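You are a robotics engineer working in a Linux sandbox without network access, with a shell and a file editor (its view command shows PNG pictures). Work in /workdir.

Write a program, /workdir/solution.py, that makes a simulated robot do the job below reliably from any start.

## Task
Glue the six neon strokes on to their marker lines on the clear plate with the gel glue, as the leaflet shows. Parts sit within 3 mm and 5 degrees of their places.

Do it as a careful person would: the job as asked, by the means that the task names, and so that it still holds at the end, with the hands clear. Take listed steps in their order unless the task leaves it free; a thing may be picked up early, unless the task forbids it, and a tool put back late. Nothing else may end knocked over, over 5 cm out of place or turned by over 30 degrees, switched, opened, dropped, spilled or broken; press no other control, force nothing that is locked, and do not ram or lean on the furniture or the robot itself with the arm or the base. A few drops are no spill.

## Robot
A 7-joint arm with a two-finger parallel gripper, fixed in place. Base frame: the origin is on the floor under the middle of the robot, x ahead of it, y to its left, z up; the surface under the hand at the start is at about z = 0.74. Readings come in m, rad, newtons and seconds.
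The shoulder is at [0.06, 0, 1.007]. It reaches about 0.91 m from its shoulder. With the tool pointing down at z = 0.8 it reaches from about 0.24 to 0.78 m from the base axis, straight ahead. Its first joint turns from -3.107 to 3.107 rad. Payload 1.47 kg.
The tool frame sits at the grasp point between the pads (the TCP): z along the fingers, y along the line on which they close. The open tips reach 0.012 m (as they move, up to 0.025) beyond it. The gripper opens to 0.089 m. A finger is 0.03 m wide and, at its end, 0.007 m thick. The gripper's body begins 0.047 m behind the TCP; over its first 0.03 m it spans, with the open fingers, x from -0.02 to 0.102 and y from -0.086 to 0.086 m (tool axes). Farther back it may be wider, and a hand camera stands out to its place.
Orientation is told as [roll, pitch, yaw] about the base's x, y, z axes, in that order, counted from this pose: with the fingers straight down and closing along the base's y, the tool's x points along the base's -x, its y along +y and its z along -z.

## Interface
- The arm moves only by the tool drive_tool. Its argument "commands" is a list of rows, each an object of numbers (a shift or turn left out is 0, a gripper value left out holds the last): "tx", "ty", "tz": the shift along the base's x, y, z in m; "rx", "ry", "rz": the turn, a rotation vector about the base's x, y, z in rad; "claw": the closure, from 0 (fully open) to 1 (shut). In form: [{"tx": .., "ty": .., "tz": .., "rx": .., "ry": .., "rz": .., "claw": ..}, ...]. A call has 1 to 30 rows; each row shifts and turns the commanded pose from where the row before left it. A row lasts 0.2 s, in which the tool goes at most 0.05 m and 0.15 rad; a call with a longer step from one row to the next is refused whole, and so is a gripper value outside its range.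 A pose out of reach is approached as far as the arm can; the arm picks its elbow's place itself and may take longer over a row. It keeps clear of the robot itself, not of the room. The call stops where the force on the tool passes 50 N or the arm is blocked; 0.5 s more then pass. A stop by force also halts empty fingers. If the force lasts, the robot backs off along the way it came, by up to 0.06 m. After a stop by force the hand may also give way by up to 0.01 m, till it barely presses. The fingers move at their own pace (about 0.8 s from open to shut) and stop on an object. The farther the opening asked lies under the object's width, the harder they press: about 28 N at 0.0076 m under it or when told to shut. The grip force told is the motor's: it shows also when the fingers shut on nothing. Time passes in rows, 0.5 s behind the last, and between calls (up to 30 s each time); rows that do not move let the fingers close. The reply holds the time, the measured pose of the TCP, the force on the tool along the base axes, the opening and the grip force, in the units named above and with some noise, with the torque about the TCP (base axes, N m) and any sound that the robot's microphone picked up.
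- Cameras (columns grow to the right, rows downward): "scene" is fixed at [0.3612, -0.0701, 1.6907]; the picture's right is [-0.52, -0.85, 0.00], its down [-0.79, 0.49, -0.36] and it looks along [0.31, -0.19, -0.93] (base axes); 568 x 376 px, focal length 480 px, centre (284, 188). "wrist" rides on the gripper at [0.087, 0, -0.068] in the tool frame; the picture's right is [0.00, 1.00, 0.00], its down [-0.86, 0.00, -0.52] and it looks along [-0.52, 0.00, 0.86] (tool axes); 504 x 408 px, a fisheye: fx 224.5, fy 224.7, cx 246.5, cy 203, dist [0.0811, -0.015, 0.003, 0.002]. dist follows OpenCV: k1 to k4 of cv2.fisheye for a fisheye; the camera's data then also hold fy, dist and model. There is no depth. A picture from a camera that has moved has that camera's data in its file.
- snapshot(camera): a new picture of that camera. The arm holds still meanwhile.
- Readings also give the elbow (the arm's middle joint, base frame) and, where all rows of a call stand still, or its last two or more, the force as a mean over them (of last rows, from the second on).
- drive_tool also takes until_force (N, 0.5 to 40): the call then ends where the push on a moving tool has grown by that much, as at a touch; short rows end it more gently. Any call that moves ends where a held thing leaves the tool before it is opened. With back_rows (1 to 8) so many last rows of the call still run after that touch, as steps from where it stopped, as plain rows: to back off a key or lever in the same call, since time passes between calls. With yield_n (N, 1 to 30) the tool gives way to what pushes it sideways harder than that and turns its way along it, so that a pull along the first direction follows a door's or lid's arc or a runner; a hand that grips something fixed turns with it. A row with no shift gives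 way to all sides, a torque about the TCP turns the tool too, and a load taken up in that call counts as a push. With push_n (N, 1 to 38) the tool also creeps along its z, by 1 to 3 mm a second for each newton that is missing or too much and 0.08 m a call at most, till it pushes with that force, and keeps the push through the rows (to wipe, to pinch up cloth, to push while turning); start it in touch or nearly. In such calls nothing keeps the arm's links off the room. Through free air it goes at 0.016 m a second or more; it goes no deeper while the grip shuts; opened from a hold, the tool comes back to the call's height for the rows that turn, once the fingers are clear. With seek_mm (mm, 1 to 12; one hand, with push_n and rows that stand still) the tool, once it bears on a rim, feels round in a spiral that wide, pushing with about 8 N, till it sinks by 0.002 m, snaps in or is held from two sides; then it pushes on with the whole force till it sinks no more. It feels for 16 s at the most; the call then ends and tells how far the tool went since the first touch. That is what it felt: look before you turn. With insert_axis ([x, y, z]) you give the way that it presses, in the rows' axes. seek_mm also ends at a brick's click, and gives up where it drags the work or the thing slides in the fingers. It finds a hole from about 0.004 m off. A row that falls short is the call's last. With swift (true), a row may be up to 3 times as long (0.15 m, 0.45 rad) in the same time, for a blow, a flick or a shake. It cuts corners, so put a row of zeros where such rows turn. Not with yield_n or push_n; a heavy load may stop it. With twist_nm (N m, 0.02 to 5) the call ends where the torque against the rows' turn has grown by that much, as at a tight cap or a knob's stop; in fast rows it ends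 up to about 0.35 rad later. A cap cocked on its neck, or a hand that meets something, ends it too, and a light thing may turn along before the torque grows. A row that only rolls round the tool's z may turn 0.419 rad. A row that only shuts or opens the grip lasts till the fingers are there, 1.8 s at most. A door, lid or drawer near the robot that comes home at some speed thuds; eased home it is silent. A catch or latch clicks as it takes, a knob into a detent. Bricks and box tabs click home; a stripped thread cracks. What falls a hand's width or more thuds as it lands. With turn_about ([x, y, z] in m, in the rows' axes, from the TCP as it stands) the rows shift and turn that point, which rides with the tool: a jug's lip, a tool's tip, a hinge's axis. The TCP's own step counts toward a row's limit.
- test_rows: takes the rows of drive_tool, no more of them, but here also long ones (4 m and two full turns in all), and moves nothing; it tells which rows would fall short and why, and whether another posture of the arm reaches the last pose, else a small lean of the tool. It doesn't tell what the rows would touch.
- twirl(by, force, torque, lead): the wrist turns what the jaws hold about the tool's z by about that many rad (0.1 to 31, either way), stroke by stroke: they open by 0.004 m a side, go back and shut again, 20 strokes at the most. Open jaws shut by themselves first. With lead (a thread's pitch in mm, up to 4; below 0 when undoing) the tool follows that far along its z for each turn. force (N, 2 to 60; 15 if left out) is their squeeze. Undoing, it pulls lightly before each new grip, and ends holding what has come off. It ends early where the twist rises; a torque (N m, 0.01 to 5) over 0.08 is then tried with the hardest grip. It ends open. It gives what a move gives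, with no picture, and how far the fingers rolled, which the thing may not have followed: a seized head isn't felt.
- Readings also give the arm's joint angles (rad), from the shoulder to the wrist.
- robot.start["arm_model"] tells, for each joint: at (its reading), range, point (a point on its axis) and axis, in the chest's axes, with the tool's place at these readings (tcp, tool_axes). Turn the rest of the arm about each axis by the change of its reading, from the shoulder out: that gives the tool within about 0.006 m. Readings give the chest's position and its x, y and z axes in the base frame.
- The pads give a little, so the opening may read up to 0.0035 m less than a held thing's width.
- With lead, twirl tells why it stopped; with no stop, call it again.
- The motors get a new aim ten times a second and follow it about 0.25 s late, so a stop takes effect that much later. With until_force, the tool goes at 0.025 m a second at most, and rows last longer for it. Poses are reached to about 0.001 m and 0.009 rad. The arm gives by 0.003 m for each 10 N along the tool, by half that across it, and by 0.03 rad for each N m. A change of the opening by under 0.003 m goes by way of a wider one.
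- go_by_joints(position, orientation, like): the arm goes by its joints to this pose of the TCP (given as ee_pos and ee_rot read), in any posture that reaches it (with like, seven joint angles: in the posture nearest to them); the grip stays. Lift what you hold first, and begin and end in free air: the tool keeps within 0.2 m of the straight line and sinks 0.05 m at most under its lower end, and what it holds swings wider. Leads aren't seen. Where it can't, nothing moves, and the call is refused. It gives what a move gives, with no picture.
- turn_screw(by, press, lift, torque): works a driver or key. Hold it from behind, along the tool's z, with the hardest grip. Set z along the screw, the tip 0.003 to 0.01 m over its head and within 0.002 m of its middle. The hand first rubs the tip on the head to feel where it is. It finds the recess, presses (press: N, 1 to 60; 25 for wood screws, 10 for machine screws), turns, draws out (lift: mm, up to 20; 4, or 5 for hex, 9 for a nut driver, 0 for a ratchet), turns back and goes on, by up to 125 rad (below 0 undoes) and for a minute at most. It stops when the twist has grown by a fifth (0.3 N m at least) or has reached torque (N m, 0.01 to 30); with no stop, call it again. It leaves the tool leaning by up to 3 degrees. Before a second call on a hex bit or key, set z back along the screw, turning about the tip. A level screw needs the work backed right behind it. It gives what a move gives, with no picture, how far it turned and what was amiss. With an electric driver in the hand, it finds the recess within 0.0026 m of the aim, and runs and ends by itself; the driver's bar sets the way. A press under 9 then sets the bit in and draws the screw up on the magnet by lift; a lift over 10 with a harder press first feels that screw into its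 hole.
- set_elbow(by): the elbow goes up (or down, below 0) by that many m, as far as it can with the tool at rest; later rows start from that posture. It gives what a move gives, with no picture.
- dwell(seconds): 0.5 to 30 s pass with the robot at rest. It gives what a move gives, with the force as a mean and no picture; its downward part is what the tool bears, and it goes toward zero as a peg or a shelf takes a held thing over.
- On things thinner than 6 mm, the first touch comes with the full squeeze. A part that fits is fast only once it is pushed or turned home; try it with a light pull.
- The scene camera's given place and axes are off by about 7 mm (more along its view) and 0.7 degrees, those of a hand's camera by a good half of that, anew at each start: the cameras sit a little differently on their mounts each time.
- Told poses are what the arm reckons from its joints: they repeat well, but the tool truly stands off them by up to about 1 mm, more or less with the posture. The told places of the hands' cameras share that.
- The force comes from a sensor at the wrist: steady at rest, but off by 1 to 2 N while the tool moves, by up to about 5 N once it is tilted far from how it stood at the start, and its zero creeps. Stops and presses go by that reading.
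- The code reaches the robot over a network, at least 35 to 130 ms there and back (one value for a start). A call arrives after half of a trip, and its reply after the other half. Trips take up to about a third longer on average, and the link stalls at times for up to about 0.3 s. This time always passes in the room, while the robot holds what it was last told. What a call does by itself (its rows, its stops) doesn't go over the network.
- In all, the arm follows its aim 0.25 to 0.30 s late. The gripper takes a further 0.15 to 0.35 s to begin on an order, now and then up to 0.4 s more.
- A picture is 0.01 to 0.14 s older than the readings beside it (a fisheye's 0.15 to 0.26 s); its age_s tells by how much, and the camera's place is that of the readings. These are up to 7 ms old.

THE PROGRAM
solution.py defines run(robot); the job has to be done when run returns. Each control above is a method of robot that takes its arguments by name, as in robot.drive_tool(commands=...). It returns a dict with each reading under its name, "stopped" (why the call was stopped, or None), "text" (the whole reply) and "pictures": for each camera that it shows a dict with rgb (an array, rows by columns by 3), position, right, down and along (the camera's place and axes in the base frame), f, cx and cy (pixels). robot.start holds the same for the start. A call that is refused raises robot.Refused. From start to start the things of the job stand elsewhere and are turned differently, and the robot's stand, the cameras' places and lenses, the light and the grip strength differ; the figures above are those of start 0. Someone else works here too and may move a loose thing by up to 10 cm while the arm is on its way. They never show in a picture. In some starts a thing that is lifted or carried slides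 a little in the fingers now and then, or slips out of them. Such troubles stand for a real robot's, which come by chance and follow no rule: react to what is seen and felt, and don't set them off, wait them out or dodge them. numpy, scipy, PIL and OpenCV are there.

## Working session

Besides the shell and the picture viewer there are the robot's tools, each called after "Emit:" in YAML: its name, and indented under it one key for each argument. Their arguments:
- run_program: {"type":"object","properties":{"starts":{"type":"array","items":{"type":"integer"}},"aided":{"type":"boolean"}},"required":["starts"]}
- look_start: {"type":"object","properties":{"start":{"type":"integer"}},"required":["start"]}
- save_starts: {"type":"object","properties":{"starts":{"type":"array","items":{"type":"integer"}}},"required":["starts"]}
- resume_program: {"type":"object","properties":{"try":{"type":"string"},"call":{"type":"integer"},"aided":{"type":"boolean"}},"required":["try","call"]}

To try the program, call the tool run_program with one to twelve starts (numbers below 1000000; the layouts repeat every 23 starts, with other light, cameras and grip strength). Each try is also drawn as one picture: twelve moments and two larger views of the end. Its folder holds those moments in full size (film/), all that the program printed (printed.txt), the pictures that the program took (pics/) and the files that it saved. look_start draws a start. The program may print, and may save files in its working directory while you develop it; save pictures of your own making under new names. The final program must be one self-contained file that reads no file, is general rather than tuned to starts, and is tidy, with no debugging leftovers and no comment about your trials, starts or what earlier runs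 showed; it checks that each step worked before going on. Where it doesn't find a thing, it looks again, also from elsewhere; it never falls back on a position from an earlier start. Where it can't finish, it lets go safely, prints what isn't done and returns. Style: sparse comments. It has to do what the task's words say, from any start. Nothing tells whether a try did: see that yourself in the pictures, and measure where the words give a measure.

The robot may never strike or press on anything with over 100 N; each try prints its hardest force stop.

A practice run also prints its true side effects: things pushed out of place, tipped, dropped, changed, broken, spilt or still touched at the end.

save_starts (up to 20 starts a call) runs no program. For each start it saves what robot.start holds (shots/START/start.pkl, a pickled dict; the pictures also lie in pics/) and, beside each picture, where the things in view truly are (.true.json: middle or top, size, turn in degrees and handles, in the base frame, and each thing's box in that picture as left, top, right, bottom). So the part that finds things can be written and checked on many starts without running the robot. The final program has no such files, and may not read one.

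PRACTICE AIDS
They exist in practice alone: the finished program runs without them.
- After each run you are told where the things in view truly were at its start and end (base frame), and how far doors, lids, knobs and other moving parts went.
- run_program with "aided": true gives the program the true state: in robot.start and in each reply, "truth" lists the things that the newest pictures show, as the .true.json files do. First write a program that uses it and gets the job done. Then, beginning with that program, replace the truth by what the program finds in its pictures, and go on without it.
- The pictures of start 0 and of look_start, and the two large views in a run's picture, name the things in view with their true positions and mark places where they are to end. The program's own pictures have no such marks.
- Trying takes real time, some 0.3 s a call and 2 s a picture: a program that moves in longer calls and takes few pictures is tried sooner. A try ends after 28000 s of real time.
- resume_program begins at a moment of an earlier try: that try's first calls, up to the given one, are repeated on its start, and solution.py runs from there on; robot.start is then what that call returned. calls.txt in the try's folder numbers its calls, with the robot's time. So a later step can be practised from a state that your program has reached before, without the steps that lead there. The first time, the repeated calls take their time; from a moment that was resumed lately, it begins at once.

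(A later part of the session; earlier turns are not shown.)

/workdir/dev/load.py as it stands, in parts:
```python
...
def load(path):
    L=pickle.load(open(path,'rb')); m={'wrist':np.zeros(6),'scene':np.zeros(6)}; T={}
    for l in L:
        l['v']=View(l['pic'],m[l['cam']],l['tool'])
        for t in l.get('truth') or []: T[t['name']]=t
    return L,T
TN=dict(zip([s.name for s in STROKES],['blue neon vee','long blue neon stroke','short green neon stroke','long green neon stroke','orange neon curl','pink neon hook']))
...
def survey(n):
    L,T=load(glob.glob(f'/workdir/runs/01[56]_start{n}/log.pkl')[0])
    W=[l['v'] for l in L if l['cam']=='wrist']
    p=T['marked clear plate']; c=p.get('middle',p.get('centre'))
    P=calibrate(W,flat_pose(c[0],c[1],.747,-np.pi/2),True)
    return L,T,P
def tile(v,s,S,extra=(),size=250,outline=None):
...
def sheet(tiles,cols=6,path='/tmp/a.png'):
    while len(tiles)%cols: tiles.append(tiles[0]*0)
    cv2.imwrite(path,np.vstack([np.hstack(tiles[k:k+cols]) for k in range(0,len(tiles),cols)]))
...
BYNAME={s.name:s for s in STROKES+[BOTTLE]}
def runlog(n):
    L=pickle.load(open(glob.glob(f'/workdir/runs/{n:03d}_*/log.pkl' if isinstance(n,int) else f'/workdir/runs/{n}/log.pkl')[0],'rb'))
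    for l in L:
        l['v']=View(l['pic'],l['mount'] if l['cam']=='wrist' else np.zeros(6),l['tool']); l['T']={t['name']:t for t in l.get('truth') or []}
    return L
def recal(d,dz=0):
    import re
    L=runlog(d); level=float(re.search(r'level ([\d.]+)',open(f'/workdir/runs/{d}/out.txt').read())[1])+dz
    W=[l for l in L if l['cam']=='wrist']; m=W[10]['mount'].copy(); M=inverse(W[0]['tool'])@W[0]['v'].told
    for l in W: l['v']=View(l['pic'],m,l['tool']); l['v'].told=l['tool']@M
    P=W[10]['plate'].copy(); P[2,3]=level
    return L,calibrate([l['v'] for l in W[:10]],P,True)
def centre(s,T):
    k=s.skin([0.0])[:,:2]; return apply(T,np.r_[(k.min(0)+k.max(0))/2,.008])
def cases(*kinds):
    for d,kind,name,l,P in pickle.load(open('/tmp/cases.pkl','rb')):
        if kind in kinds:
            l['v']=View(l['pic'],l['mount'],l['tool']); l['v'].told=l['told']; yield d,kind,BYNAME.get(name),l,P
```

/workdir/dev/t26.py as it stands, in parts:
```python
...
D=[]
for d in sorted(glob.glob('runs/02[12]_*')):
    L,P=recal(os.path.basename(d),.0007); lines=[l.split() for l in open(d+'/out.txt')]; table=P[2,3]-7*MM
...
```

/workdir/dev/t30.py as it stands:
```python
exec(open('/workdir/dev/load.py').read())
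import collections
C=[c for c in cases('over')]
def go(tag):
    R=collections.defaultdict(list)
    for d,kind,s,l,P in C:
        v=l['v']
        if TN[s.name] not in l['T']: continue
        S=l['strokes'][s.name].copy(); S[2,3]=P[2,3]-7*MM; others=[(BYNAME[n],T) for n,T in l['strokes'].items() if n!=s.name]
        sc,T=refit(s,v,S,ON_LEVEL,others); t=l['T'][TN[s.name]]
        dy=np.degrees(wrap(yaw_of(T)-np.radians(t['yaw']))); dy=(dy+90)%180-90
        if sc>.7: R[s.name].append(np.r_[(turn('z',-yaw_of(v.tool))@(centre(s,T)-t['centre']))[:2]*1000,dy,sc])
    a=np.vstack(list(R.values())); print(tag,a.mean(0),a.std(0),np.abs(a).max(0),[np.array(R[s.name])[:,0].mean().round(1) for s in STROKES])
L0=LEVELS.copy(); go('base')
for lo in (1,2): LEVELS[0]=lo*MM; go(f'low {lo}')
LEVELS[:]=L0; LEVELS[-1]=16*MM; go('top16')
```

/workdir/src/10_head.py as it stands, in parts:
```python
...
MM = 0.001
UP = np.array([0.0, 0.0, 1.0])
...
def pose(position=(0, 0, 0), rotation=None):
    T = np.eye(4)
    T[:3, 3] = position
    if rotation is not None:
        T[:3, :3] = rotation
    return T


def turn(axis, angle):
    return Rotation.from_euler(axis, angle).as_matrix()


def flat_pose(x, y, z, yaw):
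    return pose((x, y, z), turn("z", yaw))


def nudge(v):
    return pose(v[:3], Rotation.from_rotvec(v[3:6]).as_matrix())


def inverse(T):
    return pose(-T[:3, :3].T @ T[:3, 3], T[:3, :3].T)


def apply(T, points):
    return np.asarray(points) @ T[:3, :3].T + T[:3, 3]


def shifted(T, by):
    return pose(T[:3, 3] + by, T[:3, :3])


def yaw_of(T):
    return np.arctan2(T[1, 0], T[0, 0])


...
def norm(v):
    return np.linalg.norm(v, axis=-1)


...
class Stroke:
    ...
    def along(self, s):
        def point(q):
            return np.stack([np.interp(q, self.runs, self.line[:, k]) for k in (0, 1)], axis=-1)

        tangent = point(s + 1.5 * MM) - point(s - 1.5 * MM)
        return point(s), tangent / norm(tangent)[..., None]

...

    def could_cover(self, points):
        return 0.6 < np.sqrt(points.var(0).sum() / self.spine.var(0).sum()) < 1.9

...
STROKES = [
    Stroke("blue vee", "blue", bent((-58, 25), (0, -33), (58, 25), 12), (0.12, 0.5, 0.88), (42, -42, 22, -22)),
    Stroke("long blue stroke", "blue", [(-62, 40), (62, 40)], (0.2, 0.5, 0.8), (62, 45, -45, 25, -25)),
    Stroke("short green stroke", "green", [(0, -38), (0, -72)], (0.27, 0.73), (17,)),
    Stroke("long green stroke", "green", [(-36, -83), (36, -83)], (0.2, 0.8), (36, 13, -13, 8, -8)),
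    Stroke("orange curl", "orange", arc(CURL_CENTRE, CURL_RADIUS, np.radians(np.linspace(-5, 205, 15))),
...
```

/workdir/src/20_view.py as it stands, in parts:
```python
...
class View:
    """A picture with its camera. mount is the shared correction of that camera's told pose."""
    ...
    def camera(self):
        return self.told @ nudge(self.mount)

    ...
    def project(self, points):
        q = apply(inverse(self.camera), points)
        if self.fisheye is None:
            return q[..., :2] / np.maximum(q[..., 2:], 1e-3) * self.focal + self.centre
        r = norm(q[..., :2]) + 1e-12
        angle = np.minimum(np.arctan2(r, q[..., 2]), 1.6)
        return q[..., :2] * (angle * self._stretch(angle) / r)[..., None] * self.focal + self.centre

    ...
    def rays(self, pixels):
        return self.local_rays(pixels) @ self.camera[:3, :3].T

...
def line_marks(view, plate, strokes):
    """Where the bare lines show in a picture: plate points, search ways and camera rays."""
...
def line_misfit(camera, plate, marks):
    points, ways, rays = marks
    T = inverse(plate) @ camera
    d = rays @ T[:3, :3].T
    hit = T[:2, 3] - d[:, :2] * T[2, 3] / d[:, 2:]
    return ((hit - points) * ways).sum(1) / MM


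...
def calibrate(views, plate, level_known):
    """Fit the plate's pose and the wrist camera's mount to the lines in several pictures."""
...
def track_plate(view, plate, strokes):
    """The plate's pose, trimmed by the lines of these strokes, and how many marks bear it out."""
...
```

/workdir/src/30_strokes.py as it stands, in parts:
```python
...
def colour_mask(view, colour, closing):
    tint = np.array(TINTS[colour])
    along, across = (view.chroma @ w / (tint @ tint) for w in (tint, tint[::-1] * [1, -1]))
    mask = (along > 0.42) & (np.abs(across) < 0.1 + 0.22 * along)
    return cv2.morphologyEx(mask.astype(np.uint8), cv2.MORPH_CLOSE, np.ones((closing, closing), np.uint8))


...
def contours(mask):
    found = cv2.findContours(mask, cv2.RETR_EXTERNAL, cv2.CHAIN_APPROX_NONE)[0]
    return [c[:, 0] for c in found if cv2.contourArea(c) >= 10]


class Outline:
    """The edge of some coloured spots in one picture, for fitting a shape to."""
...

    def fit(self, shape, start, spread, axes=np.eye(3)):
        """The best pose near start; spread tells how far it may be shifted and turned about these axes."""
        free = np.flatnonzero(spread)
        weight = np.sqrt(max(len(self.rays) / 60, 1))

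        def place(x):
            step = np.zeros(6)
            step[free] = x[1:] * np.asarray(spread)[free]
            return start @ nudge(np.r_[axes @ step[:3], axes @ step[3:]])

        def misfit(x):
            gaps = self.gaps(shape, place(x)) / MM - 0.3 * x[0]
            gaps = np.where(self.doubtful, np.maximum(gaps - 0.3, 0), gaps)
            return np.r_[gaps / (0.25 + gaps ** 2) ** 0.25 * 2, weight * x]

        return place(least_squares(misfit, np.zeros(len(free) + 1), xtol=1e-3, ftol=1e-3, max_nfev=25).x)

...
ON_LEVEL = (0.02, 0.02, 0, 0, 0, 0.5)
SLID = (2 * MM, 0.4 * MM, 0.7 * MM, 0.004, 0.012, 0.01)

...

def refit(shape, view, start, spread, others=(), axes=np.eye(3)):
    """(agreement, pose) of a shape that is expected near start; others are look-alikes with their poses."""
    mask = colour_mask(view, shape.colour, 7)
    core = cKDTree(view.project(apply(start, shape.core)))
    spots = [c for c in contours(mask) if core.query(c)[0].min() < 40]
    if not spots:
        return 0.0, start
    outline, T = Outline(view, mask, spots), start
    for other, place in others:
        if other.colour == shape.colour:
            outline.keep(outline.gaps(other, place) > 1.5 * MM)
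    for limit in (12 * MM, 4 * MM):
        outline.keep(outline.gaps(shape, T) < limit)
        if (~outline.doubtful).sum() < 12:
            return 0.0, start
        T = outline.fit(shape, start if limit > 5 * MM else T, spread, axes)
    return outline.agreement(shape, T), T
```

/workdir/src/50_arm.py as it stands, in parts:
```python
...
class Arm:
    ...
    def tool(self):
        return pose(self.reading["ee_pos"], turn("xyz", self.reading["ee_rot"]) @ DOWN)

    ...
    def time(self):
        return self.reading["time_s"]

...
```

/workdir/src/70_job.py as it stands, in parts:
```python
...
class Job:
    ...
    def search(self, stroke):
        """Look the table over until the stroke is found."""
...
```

View /tmp/a.png

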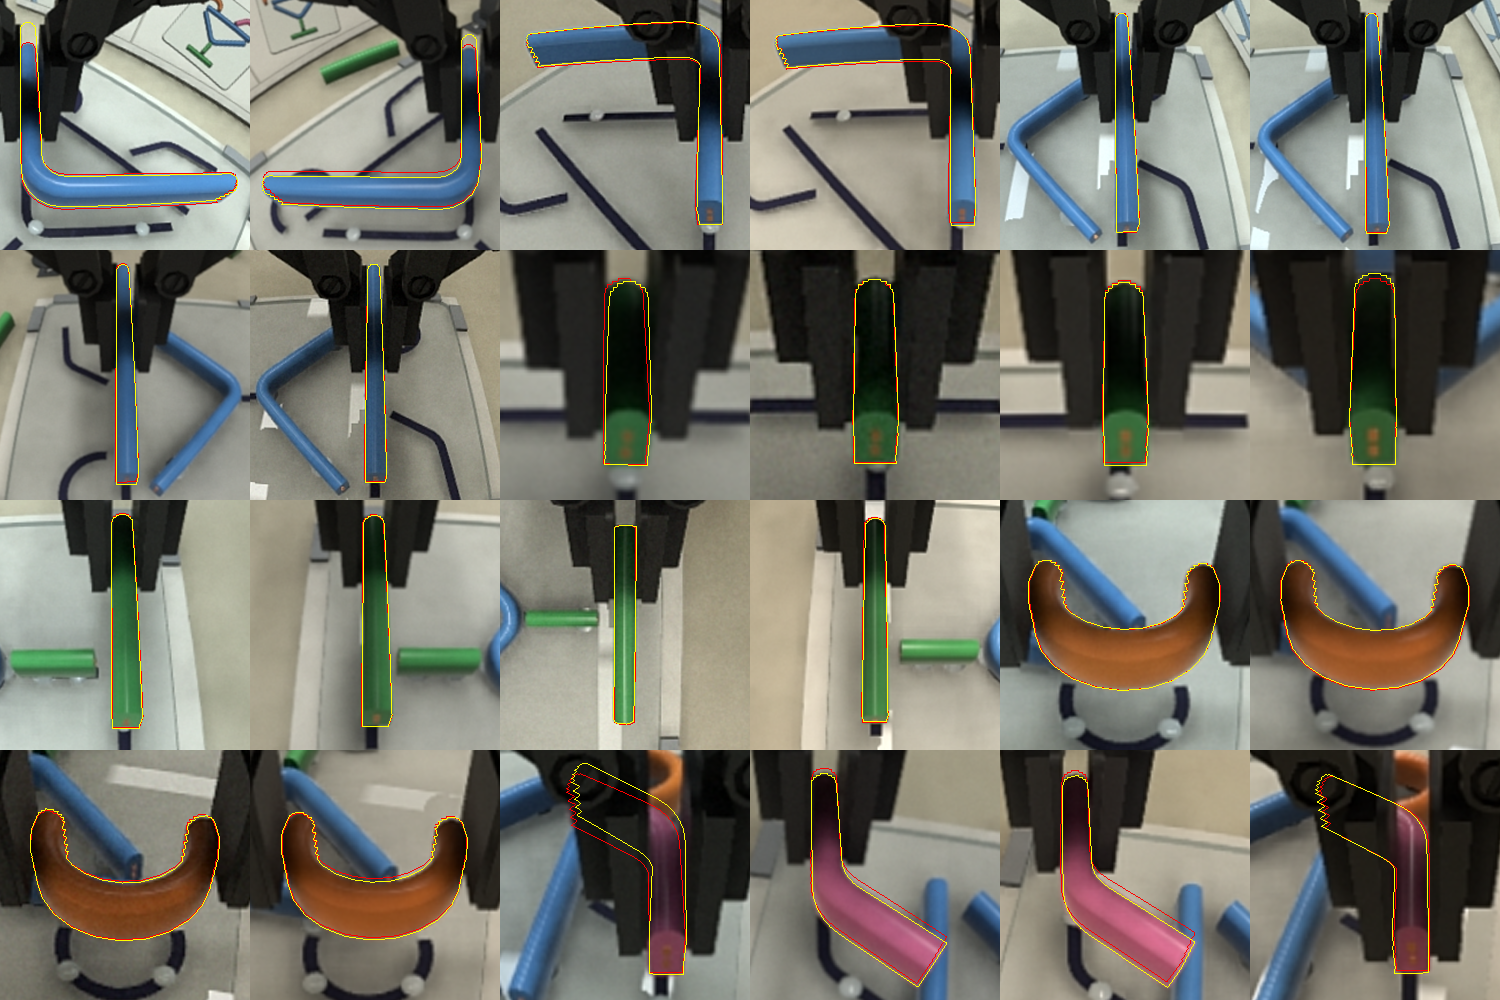

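```bash
cd /workdir; cat > dev/t32.py <<'E'
exec(open('/workdir/dev/load.py').read())
import os,sys,re,collections
R=collections.defaultdict(list)
for d in sorted(glob.glob('runs/02[12]_*')):
    L=runlog(os.path.basename(d)); level=float(re.search(r'level ([\d.]+)',open(d+'/out.txt').read())[1])+.0007
    W=[l for l in L if l['cam']=='wrist']; lines=[l.split() for l in open(d+'/out.txt')]
    for l in W: l['told']=l['v'].told.copy()
    A=np.vstack([np.c_[l['told'][:3,:3],np.eye(3)[:,:2]] for l in W[:10]]); b=np.concatenate([l['told'][:3,3]-l['tool'][:3,3] for l in W[:10]]); x=np.linalg.lstsq(A,b,rcond=None)[0]
    for mode in ('tool','hybrid','offset'):
        m=W[10]['mount'].copy(); M=inverse(W[0]['tool'])@W[0]['told']
        for l in W:
            l['v']=v=View(l['pic'],m,l['tool'])
            if mode=='tool': v.told=v.tool@M
            if mode=='hybrid': v.told[:3,3]=v.tool[:3,3]+v.told[:3,:3]@x[:3]
            if mode=='offset': v.told[:2,3]-=x[3:]
        V=[l['v'] for l in W[:10]]; P=W[10]['plate'].copy(); P[2,3]=level
        P=calibrate(V,P,True); r=np.concatenate([line_misfit(v.camera,P,line_marks(v,P,STROKES)) for v in V]); R[mode,'rms'].append([np.sqrt(np.mean(np.clip(r,-.8,.8)**2))])
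        for w in lines:
            if w[2]=='====': s=[s for s in STROKES if s.name==' '.join(w[3:])][0]; loose=STROKES[STROKES.index(s):]
            if w[2] not in('over','glue'): continue
            l=L[int(w[1][1:])]; v=l['v']; f=lambda x:(turn('z',-yaw_of(v.tool))@x*1000)[:2]
            if w[2]=='over' and TN[s.name] in l['T']:
                S=l['strokes'][s.name].copy(); S[2,3]=level-.007; others=[(BYNAME[n],T) for n,T in l['strokes'].items() if n!=s.name]
                sc,T=refit(s,v,S,ON_LEVEL,others)
                if sc>.7:
                    e=f(centre(s,T)-l['T'][TN[s.name]]['centre']); R[mode,'over'].append(e)
                    if norm(e)>2.2: print(mode,d,w[:5],e,sc)
            p=l['T'].get('marked clear plate')
            if w[2]=='glue' and p:
                tp=flat_pose(*p['centre'][:2],.747,np.radians(p['yaw'])); P2,n=track_plate(v,P,loose); R[mode,'plate'].append(f(centre(s,P2@s.home)-centre(s,tp@s.home)))
for k in sorted(R,key=lambda k:k[::-1]): a=np.array(R[k]); print(k,a.mean(0).round(3),a.std(0),np.abs(a).max(0))
E
python3 dev/t32.py
```

```text
hybrid runs/021_start7 ['342.8', 'p39', 'over', 'long', 'green'] [-3.07 -0.07] 0.9451219512195121
tool runs/022_start15 ['424.0', 'p59', 'over', 'long', 'green'] [-3.84  0.36] 0.9367816091954024
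hybrid runs/022_start15 ['424.0', 'p59', 'over', 'long', 'green'] [-3.76  0.38] 0.9367816091954024
offset runs/022_start15 ['424.0', 'p59', 'over', 'long', 'green'] [-3.72  0.43] 0.9367816091954024
hybrid runs/022_start8 ['331.4', 'p38', 'over', 'short', 'green'] [-2.89 -0.68] 0.9142857142857143
('hybrid', 'over') [-0.24  0.03] [0.76 0.56] [3.76 1.66]
('offset', 'over') [-0.15  0.03] [0.74 0.58] [3.72 1.43]
('tool', 'over') [-0.2   0.03] [0.68 0.55] [3.84 1.83]
('hybrid', 'plate') [-0.09 -0.05] [0.64 0.69] [1.6  1.94]
('offset', 'plate') [-0.06  0.03] [0.71 0.69] [1.94 2.22]
('tool', 'plate') [-0.1  -0.05] [0.63 0.69] [1.66 2.03]
('hybrid', 'rms') [0.29] [0.04] [0.38]
('offset', 'rms') [0.3] [0.03] [0.37]
('tool', 'rms') [0.31] [0.04] [0.39]
```

```bash
cd /workdir; cat > dev/t33.py <<'E'
exec(open('/workdir/dev/load.py').read())
out=[]
for d,kind,s,l,P in cases('over'):
    v=l['v']; t=l['T'].get(TN[s.name])
    if not t: continue
    S=l['strokes'][s.name].copy(); S[2,3]=P[2,3]-7*MM; others=[(BYNAME[n],T) for n,T in l['strokes'].items() if n!=s.name]
    sc,T=refit(s,v,S,ON_LEVEL,others)
    if sc<.7: continue
    e=(turn('z',-yaw_of(v.tool))@(centre(s,T)-t['centre']))[:2]*1000
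    out.append((norm(e),d,s,v,T,t,e))
out.sort(key=lambda o:-o[0]); tiles=[]
for n,d,s,v,T,t,e in out[:8]:
    print(d,s.name,e); S=shifted(T,t['centre']-centre(s,T)); mask=colour_mask(v,s.colour,7)
    c=cKDTree(v.project(apply(T,s.core))); o=Outline(v,mask,[k for k in contours(mask) if c.query(k)[0].min()<40])
    tiles.append(tile(v,s,S,[T],size=380,outline=v.project(o.origin+o.rays[~o.doubtful])))
sheet(tiles,4)
E
python3 dev/t33.py
```

```text
022_start15 long green stroke [-3.84  0.36]
022_start12 pink hook [-1.2   1.83]
021_start2 blue vee [-1.45  0.96]
022_start13 pink hook [-1.39 -0.89]
022_start8 short green stroke [-1.4  -0.71]
022_start8 pink hook [-0.8  -1.28]
021_start2 long blue stroke [0.98 1.14]
022_start11 blue vee [-1.46 -0.16]
```

View /tmp/a.png

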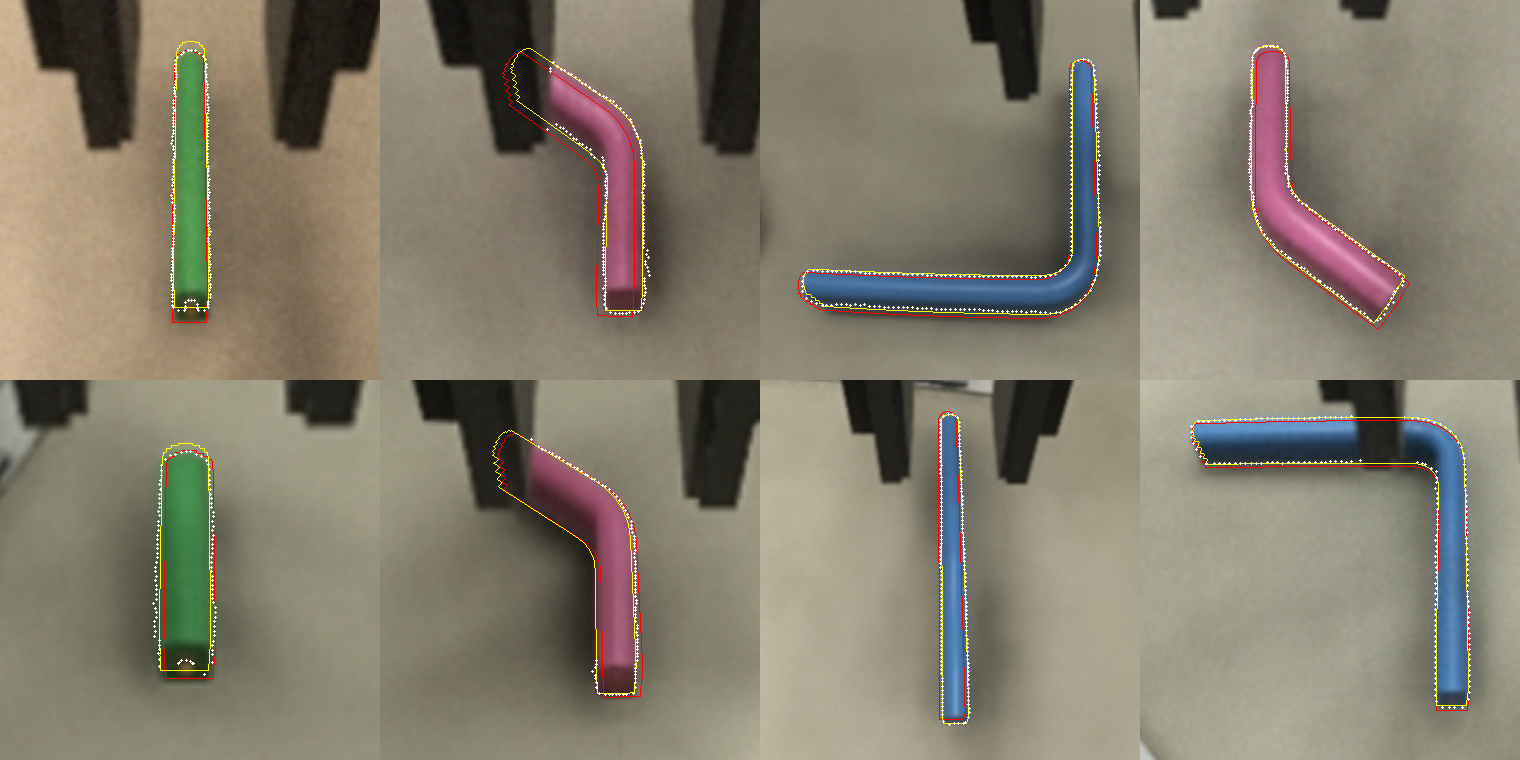

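```bash
cd /workdir; python3 - <<'E'
p='/workdir/src/10_head.py'; t=open(p).read()
t=t.replace('''    def could_cover(self, points):
        return 0.6 <''','''    def on_cut_end(self, origin, rays):
        """Which of these rays meet one of the cut ends, where the colour is broken by the wires."""
        hit = np.zeros(len(rays), bool)
        for p, t, side in zip(*self.along(np.array([0, self.length])), (-1, 1)):
            end = inverse(flat_pose(*p, 0, np.arctan2(*(side * t)[::-1])))
            o, d = apply(end, origin), rays @ end[:3, :3].T
            q = o + d * (o[0] / np.maximum(-d[:, :1], 1e-6))
            hit |= (o[0] > 0) & (np.abs(q[:, 1]) < 6 * MM) & (np.abs(q[:, 2] - 4 * MM) < 8 * MM)
        return hit

    def could_cover(self, points):
        return 0.6 <''')
open(p,'w').write(t)
p='/workdir/src/30_strokes.py'; t=open(p).read()
t=t.replace('''        T = outline.fit(shape, start if limit > 5 * MM else T, spread, axes)
''','''        T = outline.fit(shape, start if limit > 5 * MM else T, spread, axes)
        if spread is ON_LEVEL:
            outline.doubtful |= shape.on_cut_end(apply(inverse(T), outline.origin), outline.rays @ T[:3, :3])
''')
open(p,'w').write(t)
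E
cat > /tmp/x.py <<'E'
exec(open('/workdir/dev/t30.py').read().split("L0=")[0])
for SEEN_HIGHER in (0,.0004,.0008): go(SEEN_HIGHER)
E
python3 /tmp/x.py | sed 's/np.float64//g'; python3 dev/t33.py
```

```text
0 [-0.51  0.04 -0.06  0.98] [0.64 0.55 0.4  0.03] [2.15 1.85 1.23 1.  ] [(-0.9), (-0.5), (0.0), (-0.4), (-0.4), (-0.7)]
0.0004 [-0.25  0.04 -0.05  0.98] [0.64 0.55 0.38 0.03] [1.81 1.82 1.4  1.  ] [(-0.7), (-0.2), (0.3), (-0.1), (-0.2), (-0.5)]
0.0008 [ 0.02  0.03 -0.06  0.98] [0.66 0.55 0.37 0.03] [1.51 1.8  0.86 1.  ] [(-0.4), (0.2), (0.6), (0.2), (0.0), (-0.3)]
022_start12 pink hook [-1.31  1.8 ]
021_start2 blue vee [-1.45  0.96]
022_start13 pink hook [-1.42 -0.91]
022_start13 short green stroke [1.51 0.36]
021_start2 long blue stroke [1.01 1.14]
022_start11 blue vee [-1.48 -0.16]
022_start12 long green stroke [1.34 0.54]
022_start13 short green stroke [1.39 0.33]
```

```bash
cd /workdir; python3 - <<'E'
p='/workdir/src/30_strokes.py'; t=open(p).read()
t=t.replace('''    def fit(self, shape, start, spread, axes=np.eye(3)):
        """The best pose near start; spread tells how far it may be shifted and turned about these axes."""''','''    def fit(self, shape, start, spread, pivot=np.eye(4)):
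        """The best pose near start; spread tells how far it may be shifted and turned in the pivot's frame."""''')
t=t.replace("return start @ nudge(np.r_[axes @ step[:3], axes @ step[3:]])","return start @ pivot @ nudge(step) @ inverse(pivot)")
t=t.replace("others=(), axes=np.eye(3)","others=(), pivot=np.eye(4)").replace("spread, axes)","spread, pivot)")
t=t.replace("SLID = (2 * MM, 0.4 * MM, 0.7 * MM, 0.004, 0.012, 0.01)","SAGGED = (0.1 * MM, 0.4 * MM, 0.01, 0.004, 0, 0.01)\nSWUNG = (1 * MM, 0.4 * MM, 0.01, 0.004, 0.1, 0)")
open(p,'w').write(t)
E
cat > dev/t34.py <<'E'
exec(open('/workdir/dev/load.py').read())
import collections,time
R=collections.defaultdict(list)
def pinch_of(in_hand,z):
    M=inverse(in_hand); y=M[:3,1]; x=np.cross(y,UP); x/=norm(x); p=apply(M,(0,0,.018)); p[2]=z
    return pose(p,np.c_[x,np.cross(UP,x),UP])
for d,kind,s,l,P in cases('glue'):
    v=l['v']; t=l['T'].get(TN[s.name])
    if not t: continue
    S=v.tool@l['in_hand']
    if t['tilt']<2: S=shifted(S,(t['centre']-centre(s,S))*[1,1,1]); S=shifted(S,-v.tool[:3,1]*(v.tool[:3,1]@(S[:3,3]-(v.tool@l['in_hand'])[:3,3])))
    others=[(BYNAME[n],T) for n,T in l['strokes'].items() if n!=s.name]; pv=pinch_of(inverse(v.tool)@S,.009); row=[]
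    for dz,ry in ((0,0),(.003,0),(.006,0),(0,.1),(0,-.1),(0,.3),(0,-.3)):
        S0=S@pv@nudge([0,0,dz,0,ry,0])@inverse(pv); t0=time.time()
        sc,T=refit(s,v,S0,SAGGED,others,pv); row+=[(inverse(S0@pv)@T@pv)[2,3]*1000,sc]
    if t['tilt']>=2: print(d,s.name,t['tilt'],row[:2])
    else: R[s.name].append(row)
np.set_printoptions(precision=1)
for k in R:
    a=np.array(R[k]); print(k); 
    for j,name in enumerate(('0','3mm','6mm','+6','-6','+17','-17')): print('  ',name.ljust(4),a[:,2*j],(a[:,2*j+1]*100).astype(int))
E
python3 dev/t34.py | sed 's/  */ /g'
```

```text
021_start10 short green stroke 2 [np.float64(1.1736251535433961), np.float64(0.9230769230769231)]
021_start5 blue vee 5 [np.float64(-3.2565910177570245), np.float64(0.35384615384615387)]
021_start5 pink hook 2 [np.float64(-2.0004917621669303), np.float64(0.9382716049382716)]
022_start13 long green stroke 2 [np.float64(-0.16098407782275637), np.float64(0.9528301886792452)]
022_start15 short green stroke 2 [np.float64(-0.47208288159254935), np.float64(0.9347826086956522)]
022_start15 long green stroke 2 [np.float64(1.3742813588659923), np.float64(0.8789115646258504)]
blue vee
 0 [ 0.2 -2.2 0.5 0.9 -0.3 1.5 0.3 2.3 -0.1 0.5 1.2] [76 83 82 94 90 65 76 86 73 80 75]
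 3mm [-2.7 -5.2 -2.5 -2.1 -3.3 -1.5 -2.8 -0.6 -3.1 -2.5 -1.7] [74 83 82 94 90 63 77 84 73 80 74]
 6mm [-5.7 -8.2 -5.5 -5.1 -6.3 -4.5 0. -3.6 -6.1 0.2 -4.7] [73 83 82 94 90 65 53 84 73 52 74]
 +6 [-2.1 -4.5 3.7 4.5 3.3 -1.6 3.8 -0.3 3.5 3.9 -1.5] [29 60 67 65 69 21 54 22 67 62 24]
 -6 [ 4.2 0.9 -3.3 -2.9 -4.2 6.1 -3.4 7.3 -3.7 -3. 5.2] [93 84 93 95 94 91 89 90 90 91 96]
 +17 [-4.7 -8.6 -0.1 -0.1 -0.3 -4.3 0.2 -3.9 -0.3 -0. -4.5] [51 52 53 52 53 52 52 51 51 52 52]
 -17 [ 19.6 9.4 -13.1 -12.3 -14.3 25.6 -2.1 24. -13.2 -12.3 23.9] [73 22 82 89 79 67 45 67 81 82 72]
long blue stroke
 0 [-0.3 -0.5 -0.7 -0. 0. -0.6 -0.5 1.7 -0.3 0.6 0.9] [96 98 95 94 98 98 98 96 94 96 98]
 3mm [-2.3 -3.5 -3.4 -3.4 -3. -3.6 -3.5 -1.3 -3.3 -1.7 -2.1] [95 98 95 94 98 98 98 96 94 95 98]
 6mm [-5.3 -6.5 -6.7 -6. -6. -6.6 -6.5 -4.3 -6.3 -4.7 -5.1] [95 98 95 94 98 98 98 96 94 95 98]
 +6 [3.4 3.5 4.6 5.3 0.1 4.5 3.1 3.5 2.3 2.7 0.3] [86 86 91 87 90 89 87 90 89 90 94]
 -6 [ 5.5 2.5 -1.1 0.7 0.5 1.7 0. 4.7 2. 6.6 -4.3] [92 93 94 94 94 93 96 92 94 90 96]
 +17 [-0.7 -0.2 -1.3 -1.4 -1.9 -0.2 1.3 -1.5 -0.5 0.1 -0. ] [92 93 88 92 92 79 90 87 90 78 88]
 -17 [20. 16.9 20.7 12.9 11.1 17.4 10.6 21.5 23.4 23.2 11.6] [62 64 65 77 77 73 79 67 58 64 76]
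long green stroke
 0 [-0.3 -0. -0.5 -0.4 -1.2 -0.1 0.2 -0.6] [99 97 97 96 81 73 88 86]
 3mm [-3.3 -3. -3.5 -2.3 -4.2 -3.1 -2.7 -3.6] [99 97 97 96 81 73 92 86]
 6mm [-6.3 -6. -6.5 -5.3 -7.2 -5.3 -5.7 -5.7] [99 97 97 96 81 69 92 80]
 +6 [ 0.3 0.2 -1.5 0.1 3.1 0.7 1.9 4. ] [95 97 97 99 45 47 56 14]
 -6 [ 0. -0.7 2.6 -0.9 -0.8 0.9 0.3 0.3] [99 95 98 96 63 50 77 66]
 +17 [-0.8 -0.1 -0.2 -0.1 -0. -0. -0.4 -0. ] [76 73 94 83 0 0 64 0]
 -17 [-2.7 -2.1 10.1 -1.9 -1.7 1.2 -0.5 -0.5] [97 97 93 96 56 40 65 53]
orange curl
 0 [ 0. 0.2 -0.4 -0.8 0.2 0.7 1. -0.5 0.9] [91 92 93 93 91 67 66 72 90]
 3mm [-3. -2.8 -3.4 -3.8 -2.8 -2.3 -2. -3.5 -2.1] [91 92 93 93 91 68 66 73 90]
 6mm [-6. -5.8 -6.4 -6.8 -5.8 -5.3 -5. -6.5 -5.1] [91 92 93 93 91 68 66 72 90]
 +6 [-0.7 -1. -1.4 -1.8 -0.7 1.6 1.6 0.7 1.7] [56 41 68 64 56 44 46 34 53]
 -6 [ 1.5 1.8 1. 0.3 1.6 -0.2 0.3 -1.8 -0.1] [81 86 91 89 90 75 76 80 87]
 +17 [ 0.9 0.1 -0.2 -0.6 0.6 3.1 2.6 2.5 2.6] [26 25 32 26 21 25 26 21 32]
 -17 [ 5.4 7.1 5.2 3.5 5.7 -2.7 -1.4 -4.9 -2.2] [66 81 69 71 71 54 60 51 63]
pink hook
 0 [-0.5 -3.2 -3.1 -0.4 0.9 0.8 -0.2] [58 97 94 83 95 96 71]
 3mm [-3.5 -6.2 -6.1 -3.4 -2.1 -2.2 -3.2] [58 97 93 83 95 96 71]
 6mm [-6.5 -9.2 -9.1 -6.4 -5.1 -5.2 -6.2] [58 97 93 83 95 96 71]
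 +6 [-0.1 -4.5 -3.5 0.2 -0.9 0. 0.1] [70 85 63 63 68 65 79]
 -6 [-0.3 -0.9 -2.1 -1.2 3.8 3.5 -0.3] [63 92 87 90 87 88 64]
 +17 [ 3. -6.3 -3.7 0. -2.8 0.4 3.6] [26 59 12 0 15 19 16]
 -17 [-0.6 8.6 6.3 -5.9 13. 13.3 -0.6] [61 61 54 80 61 63 64]
short green stroke
 0 [-0.4 0. -0.6 0.4 -0.7 -0.8 0.5] [93 97 94 84 91 91 97]
 3mm [-3.4 -2.9 -3.6 -2.3 -3.7 -3.8 -2.5] [93 97 94 92 91 91 97]
 6mm [-6.4 -5.9 -6.6 -5.3 -6.7 -6.8 -5.5] [93 97 94 92 91 91 97]
 +6 [-0.1 0.6 -0.8 0.1 -0.1 -0.1 0.7] [82 88 79 74 64 86 78]
 -6 [-0.6 -0.2 -0.5 0.4 -1.6 -1.4 0.5] [86 97 94 97 86 91 97]
 +17 [ 1.9 1.5 -1. -0. 1.9 1.1 -0.5] [39 58 73 53 32 44 61]
 -17 [-1.5 -2.4 -2.9 -0.4 -3.7 -3.9 -0.4] [71 95 89 94 84 86 97]
```

```bash
cd /workdir; cat > dev/t35.py <<'E'
exec(open('/workdir/dev/load.py').read())
tiles=[]
for d,kind,s,l,P in cases('glue'):
    v=l['v']; t=l['T'].get(TN[s.name])
    if not t or t['tilt']>1 or s not in (STROKES[0],STROKES[4],STROKES[5]) or d not in('021_start10','021_start7','022_start12'): continue
    S=v.tool@l['in_hand']; S=shifted(S,(t['centre']-centre(s,S)))
    sc,T=refit(s,v,S,(.002,.002,0,0,0,.02),[]); mask=colour_mask(v,s.colour,7)
    c=cKDTree(v.project(apply(T,s.core))); o=Outline(v,mask,[k for k in contours(mask) if c.query(k)[0].min()<40])
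    tiles.append(tile(v,s,T,[],size=480,outline=v.project(o.origin+o.rays[~o.doubtful])))
sheet(tiles[:6],3)
E
python3 dev/t35.py
```

```text
(no output)
```

View /tmp/a.png

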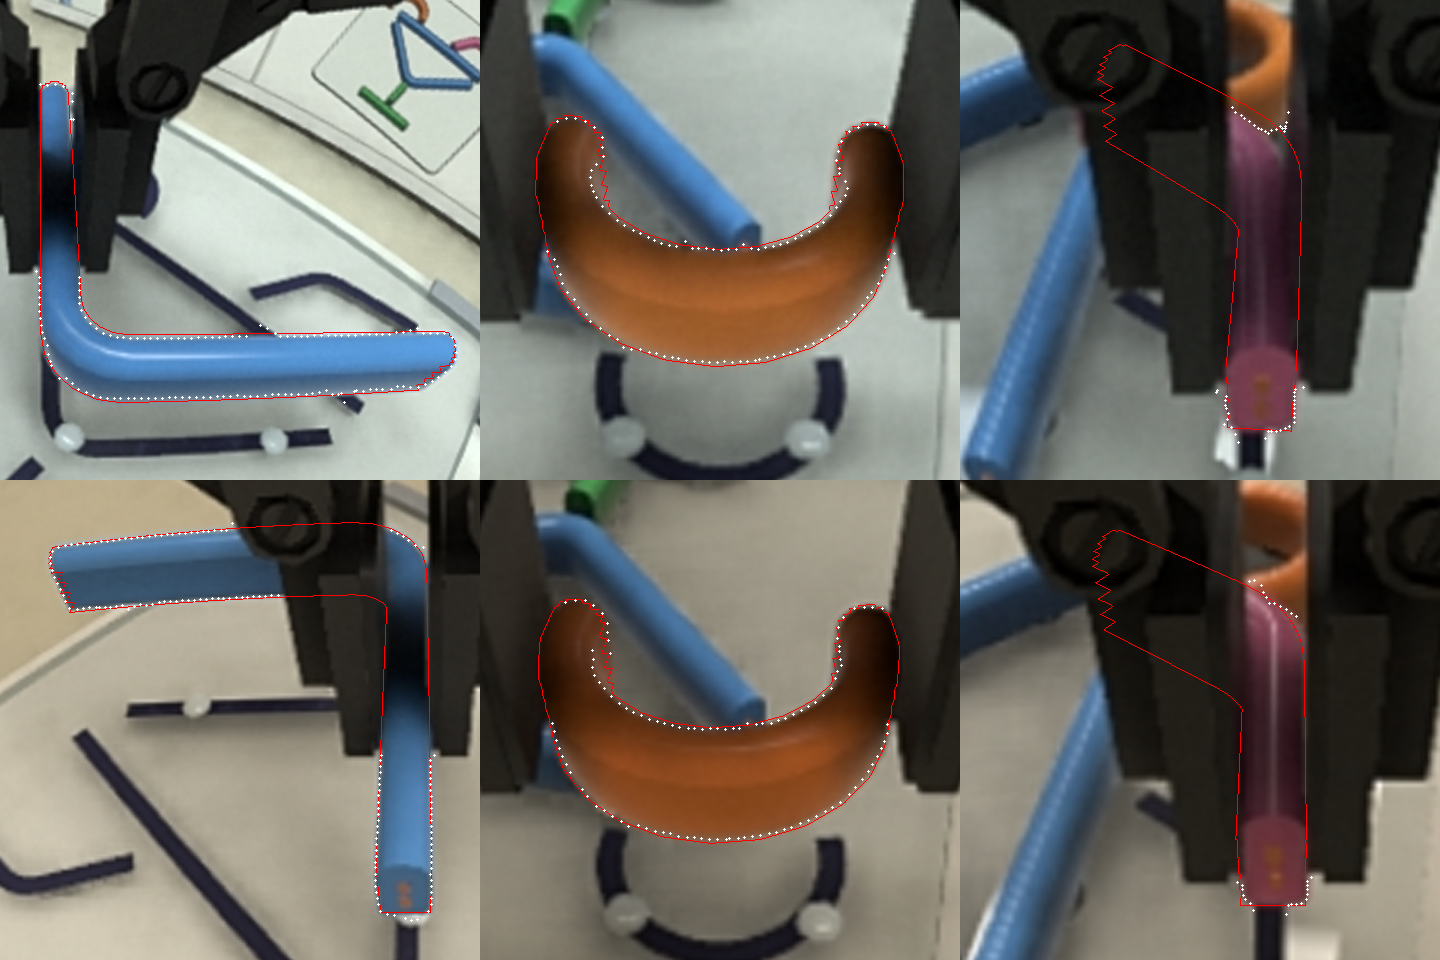

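```bash
cd /workdir; python3 - <<'E'
exec(open('/workdir/dev/load.py').read())
tiles=[]
for d in ('021_start4','021_start11'):
    L=runlog(d)
    for i,l in enumerate(L):
        t=l['T'].get('gel glue bottle')
        if t and t['tilt']>60:
            v=l['v']; p=v.project(np.array(t['centre'])); dist=norm(v.camera[:3,3]-t['centre']); print(d,i,l['cam'],t['centre'],t['yaw'],t['tilt'],p,round(dist,2))
            h=v.focal[0]*.09/dist; k=150/h; M=np.array([[k,0,150-k*p[0]],[0,k,150-k*p[1]]]); 
            if i%4<3 and len(tiles)<(5 if d[-1]=='4' else 10): tiles.append(cv2.warpAffine(v.rgb[...,::-1].copy(),M,(300,300),flags=cv2.INTER_CUBIC))
sheet(tiles,5)
E
```

```text
021_start4 26 wrist [0.722, -0.08, 0.753] -124.0 90 [425.71 143.3 ] 0.29
021_start4 27 scene [0.722, -0.08, 0.753] -124.0 90 [320.05 128.57] 1.41
021_start4 28 wrist [0.722, -0.08, 0.753] -124.0 90 [-68.57  81.52] 0.37
021_start4 29 wrist [0.722, -0.08, 0.753] -124.0 90 [416.7 161.2] 0.3
021_start4 30 wrist [0.722, -0.08, 0.753] -124.0 90 [416.67 161.22] 0.3
021_start4 31 scene [0.722, -0.08, 0.753] -124.0 90 [320.05 128.57] 1.41
021_start4 32 wrist [0.722, -0.08, 0.753] -124.0 90 [462.59 284.08] 0.44
021_start4 33 wrist [0.722, -0.08, 0.753] -124.0 90 [455.29  66.2 ] 0.24
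021_start4 34 wrist [0.722, -0.08, 0.753] -124.0 90 [455.22  66.23] 0.24
021_start4 35 scene [0.722, -0.08, 0.753] -124.0 90 [320.05 128.57] 1.41
021_start4 36 wrist [0.722, -0.08, 0.753] -124.0 90 [-70.43  81.64] 0.37
021_start4 37 wrist [0.722, -0.08, 0.753] -124.0 90 [418.07 163.1 ] 0.3
021_start4 38 wrist [0.722, -0.08, 0.753] -124.0 90 [417.96 163.18] 0.3
021_start4 39 scene [0.722, -0.08, 0.753] -124.0 90 [320.05 128.57] 1.41
021_start4 40 wrist [0.722, -0.08, 0.753] -124.0 90 [463.69 284.68] 0.44
021_start4 41 wrist [0.722, -0.08, 0.753] -124.0 90 [456.73  67.37] 0.24
021_start4 42 wrist [0.722, -0.08, 0.753] -124.0 90 [456.65  67.4 ] 0.24
021_start4 43 scene [0.722, -0.08, 0.753] -124.0 90 [320.05 128.57] 1.41
021_start4 44 wrist [0.722, -0.08, 0.753] -124.0 90 [456.59  67.46] 0.24
021_start4 45 scene [0.722, -0.08, 0.753] -124.0 90 [320.05 128.57] 1.41
021_start11 12 wrist [0.697, -0.225, 0.76] -83.0 90 [ 91.04 185.7 ] 0.25
021_start11 13 scene [0.697, -0.225, 0.76] -83.0 90 [346.78 153.03] 1.02
021_start11 14 wrist [0.697, -0.224, 0.76] -83.0 90 [ 483.22 -116.3 ] 0.27
021_start11 15 wrist [0.697, -0.224, 0.76] -83.0 90 [364.81  92.89] 0.2
021_start11 16 wrist [0.697, -0.224, 0.76] -83.0 90 [364.67  93.09] 0.19
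021_start11 17 scene [0.697, -0.224, 0.76] -83.0 90 [346.27 152.99] 1.02
021_start11 18 wrist [0.697, -0.224, 0.76] -83.0 90 [ 483.49 -117.96] 0.27
021_start11 19 wrist [0.697, -0.224, 0.76] -83.0 90 [365.01  93.2 ] 0.19
021_start11 20 wrist [0.697, -0.224, 0.76] -83.0 90 [364.88  93.39] 0.19
021_start11 21 scene [0.697, -0.224, 0.76] -83.0 90 [346.27 152.99] 1.02
021_start11 22 wrist [0.697, -0.224, 0.76] -83.0 90 [ 482.29 -117.04] 0.27
021_start11 23 wrist [0.697, -0.224, 0.76] -83.0 90 [364.76  92.96] 0.2
021_start11 24 wrist [0.697, -0.224, 0.76] -83.0 90 [364.72  93.18] 0.19
021_start11 25 scene [0.697, -0.224, 0.76] -83.0 90 [346.27 152.99] 1.02
021_start11 26 wrist [0.697, -0.224, 0.76] -83.0 90 [ 482.28 -117.94] 0.27
021_start11 27 wrist [0.697, -0.224, 0.76] -83.0 90 [365.38  93.15] 0.19
021_start11 28 wrist [0.697, -0.224, 0.76] -83.0 90 [365.2   92.87] 0.19
021_start11 29 scene [0.697, -0.224, 0.76] -83.0 90 [346.27 152.99] 1.02
021_start11 30 wrist [0.697, -0.224, 0.76] -83.0 90 [364.98  93.07] 0.19
021_start11 31 scene [0.697, -0.224, 0.76] -83.0 90 [346.27 152.99] 1.02
```

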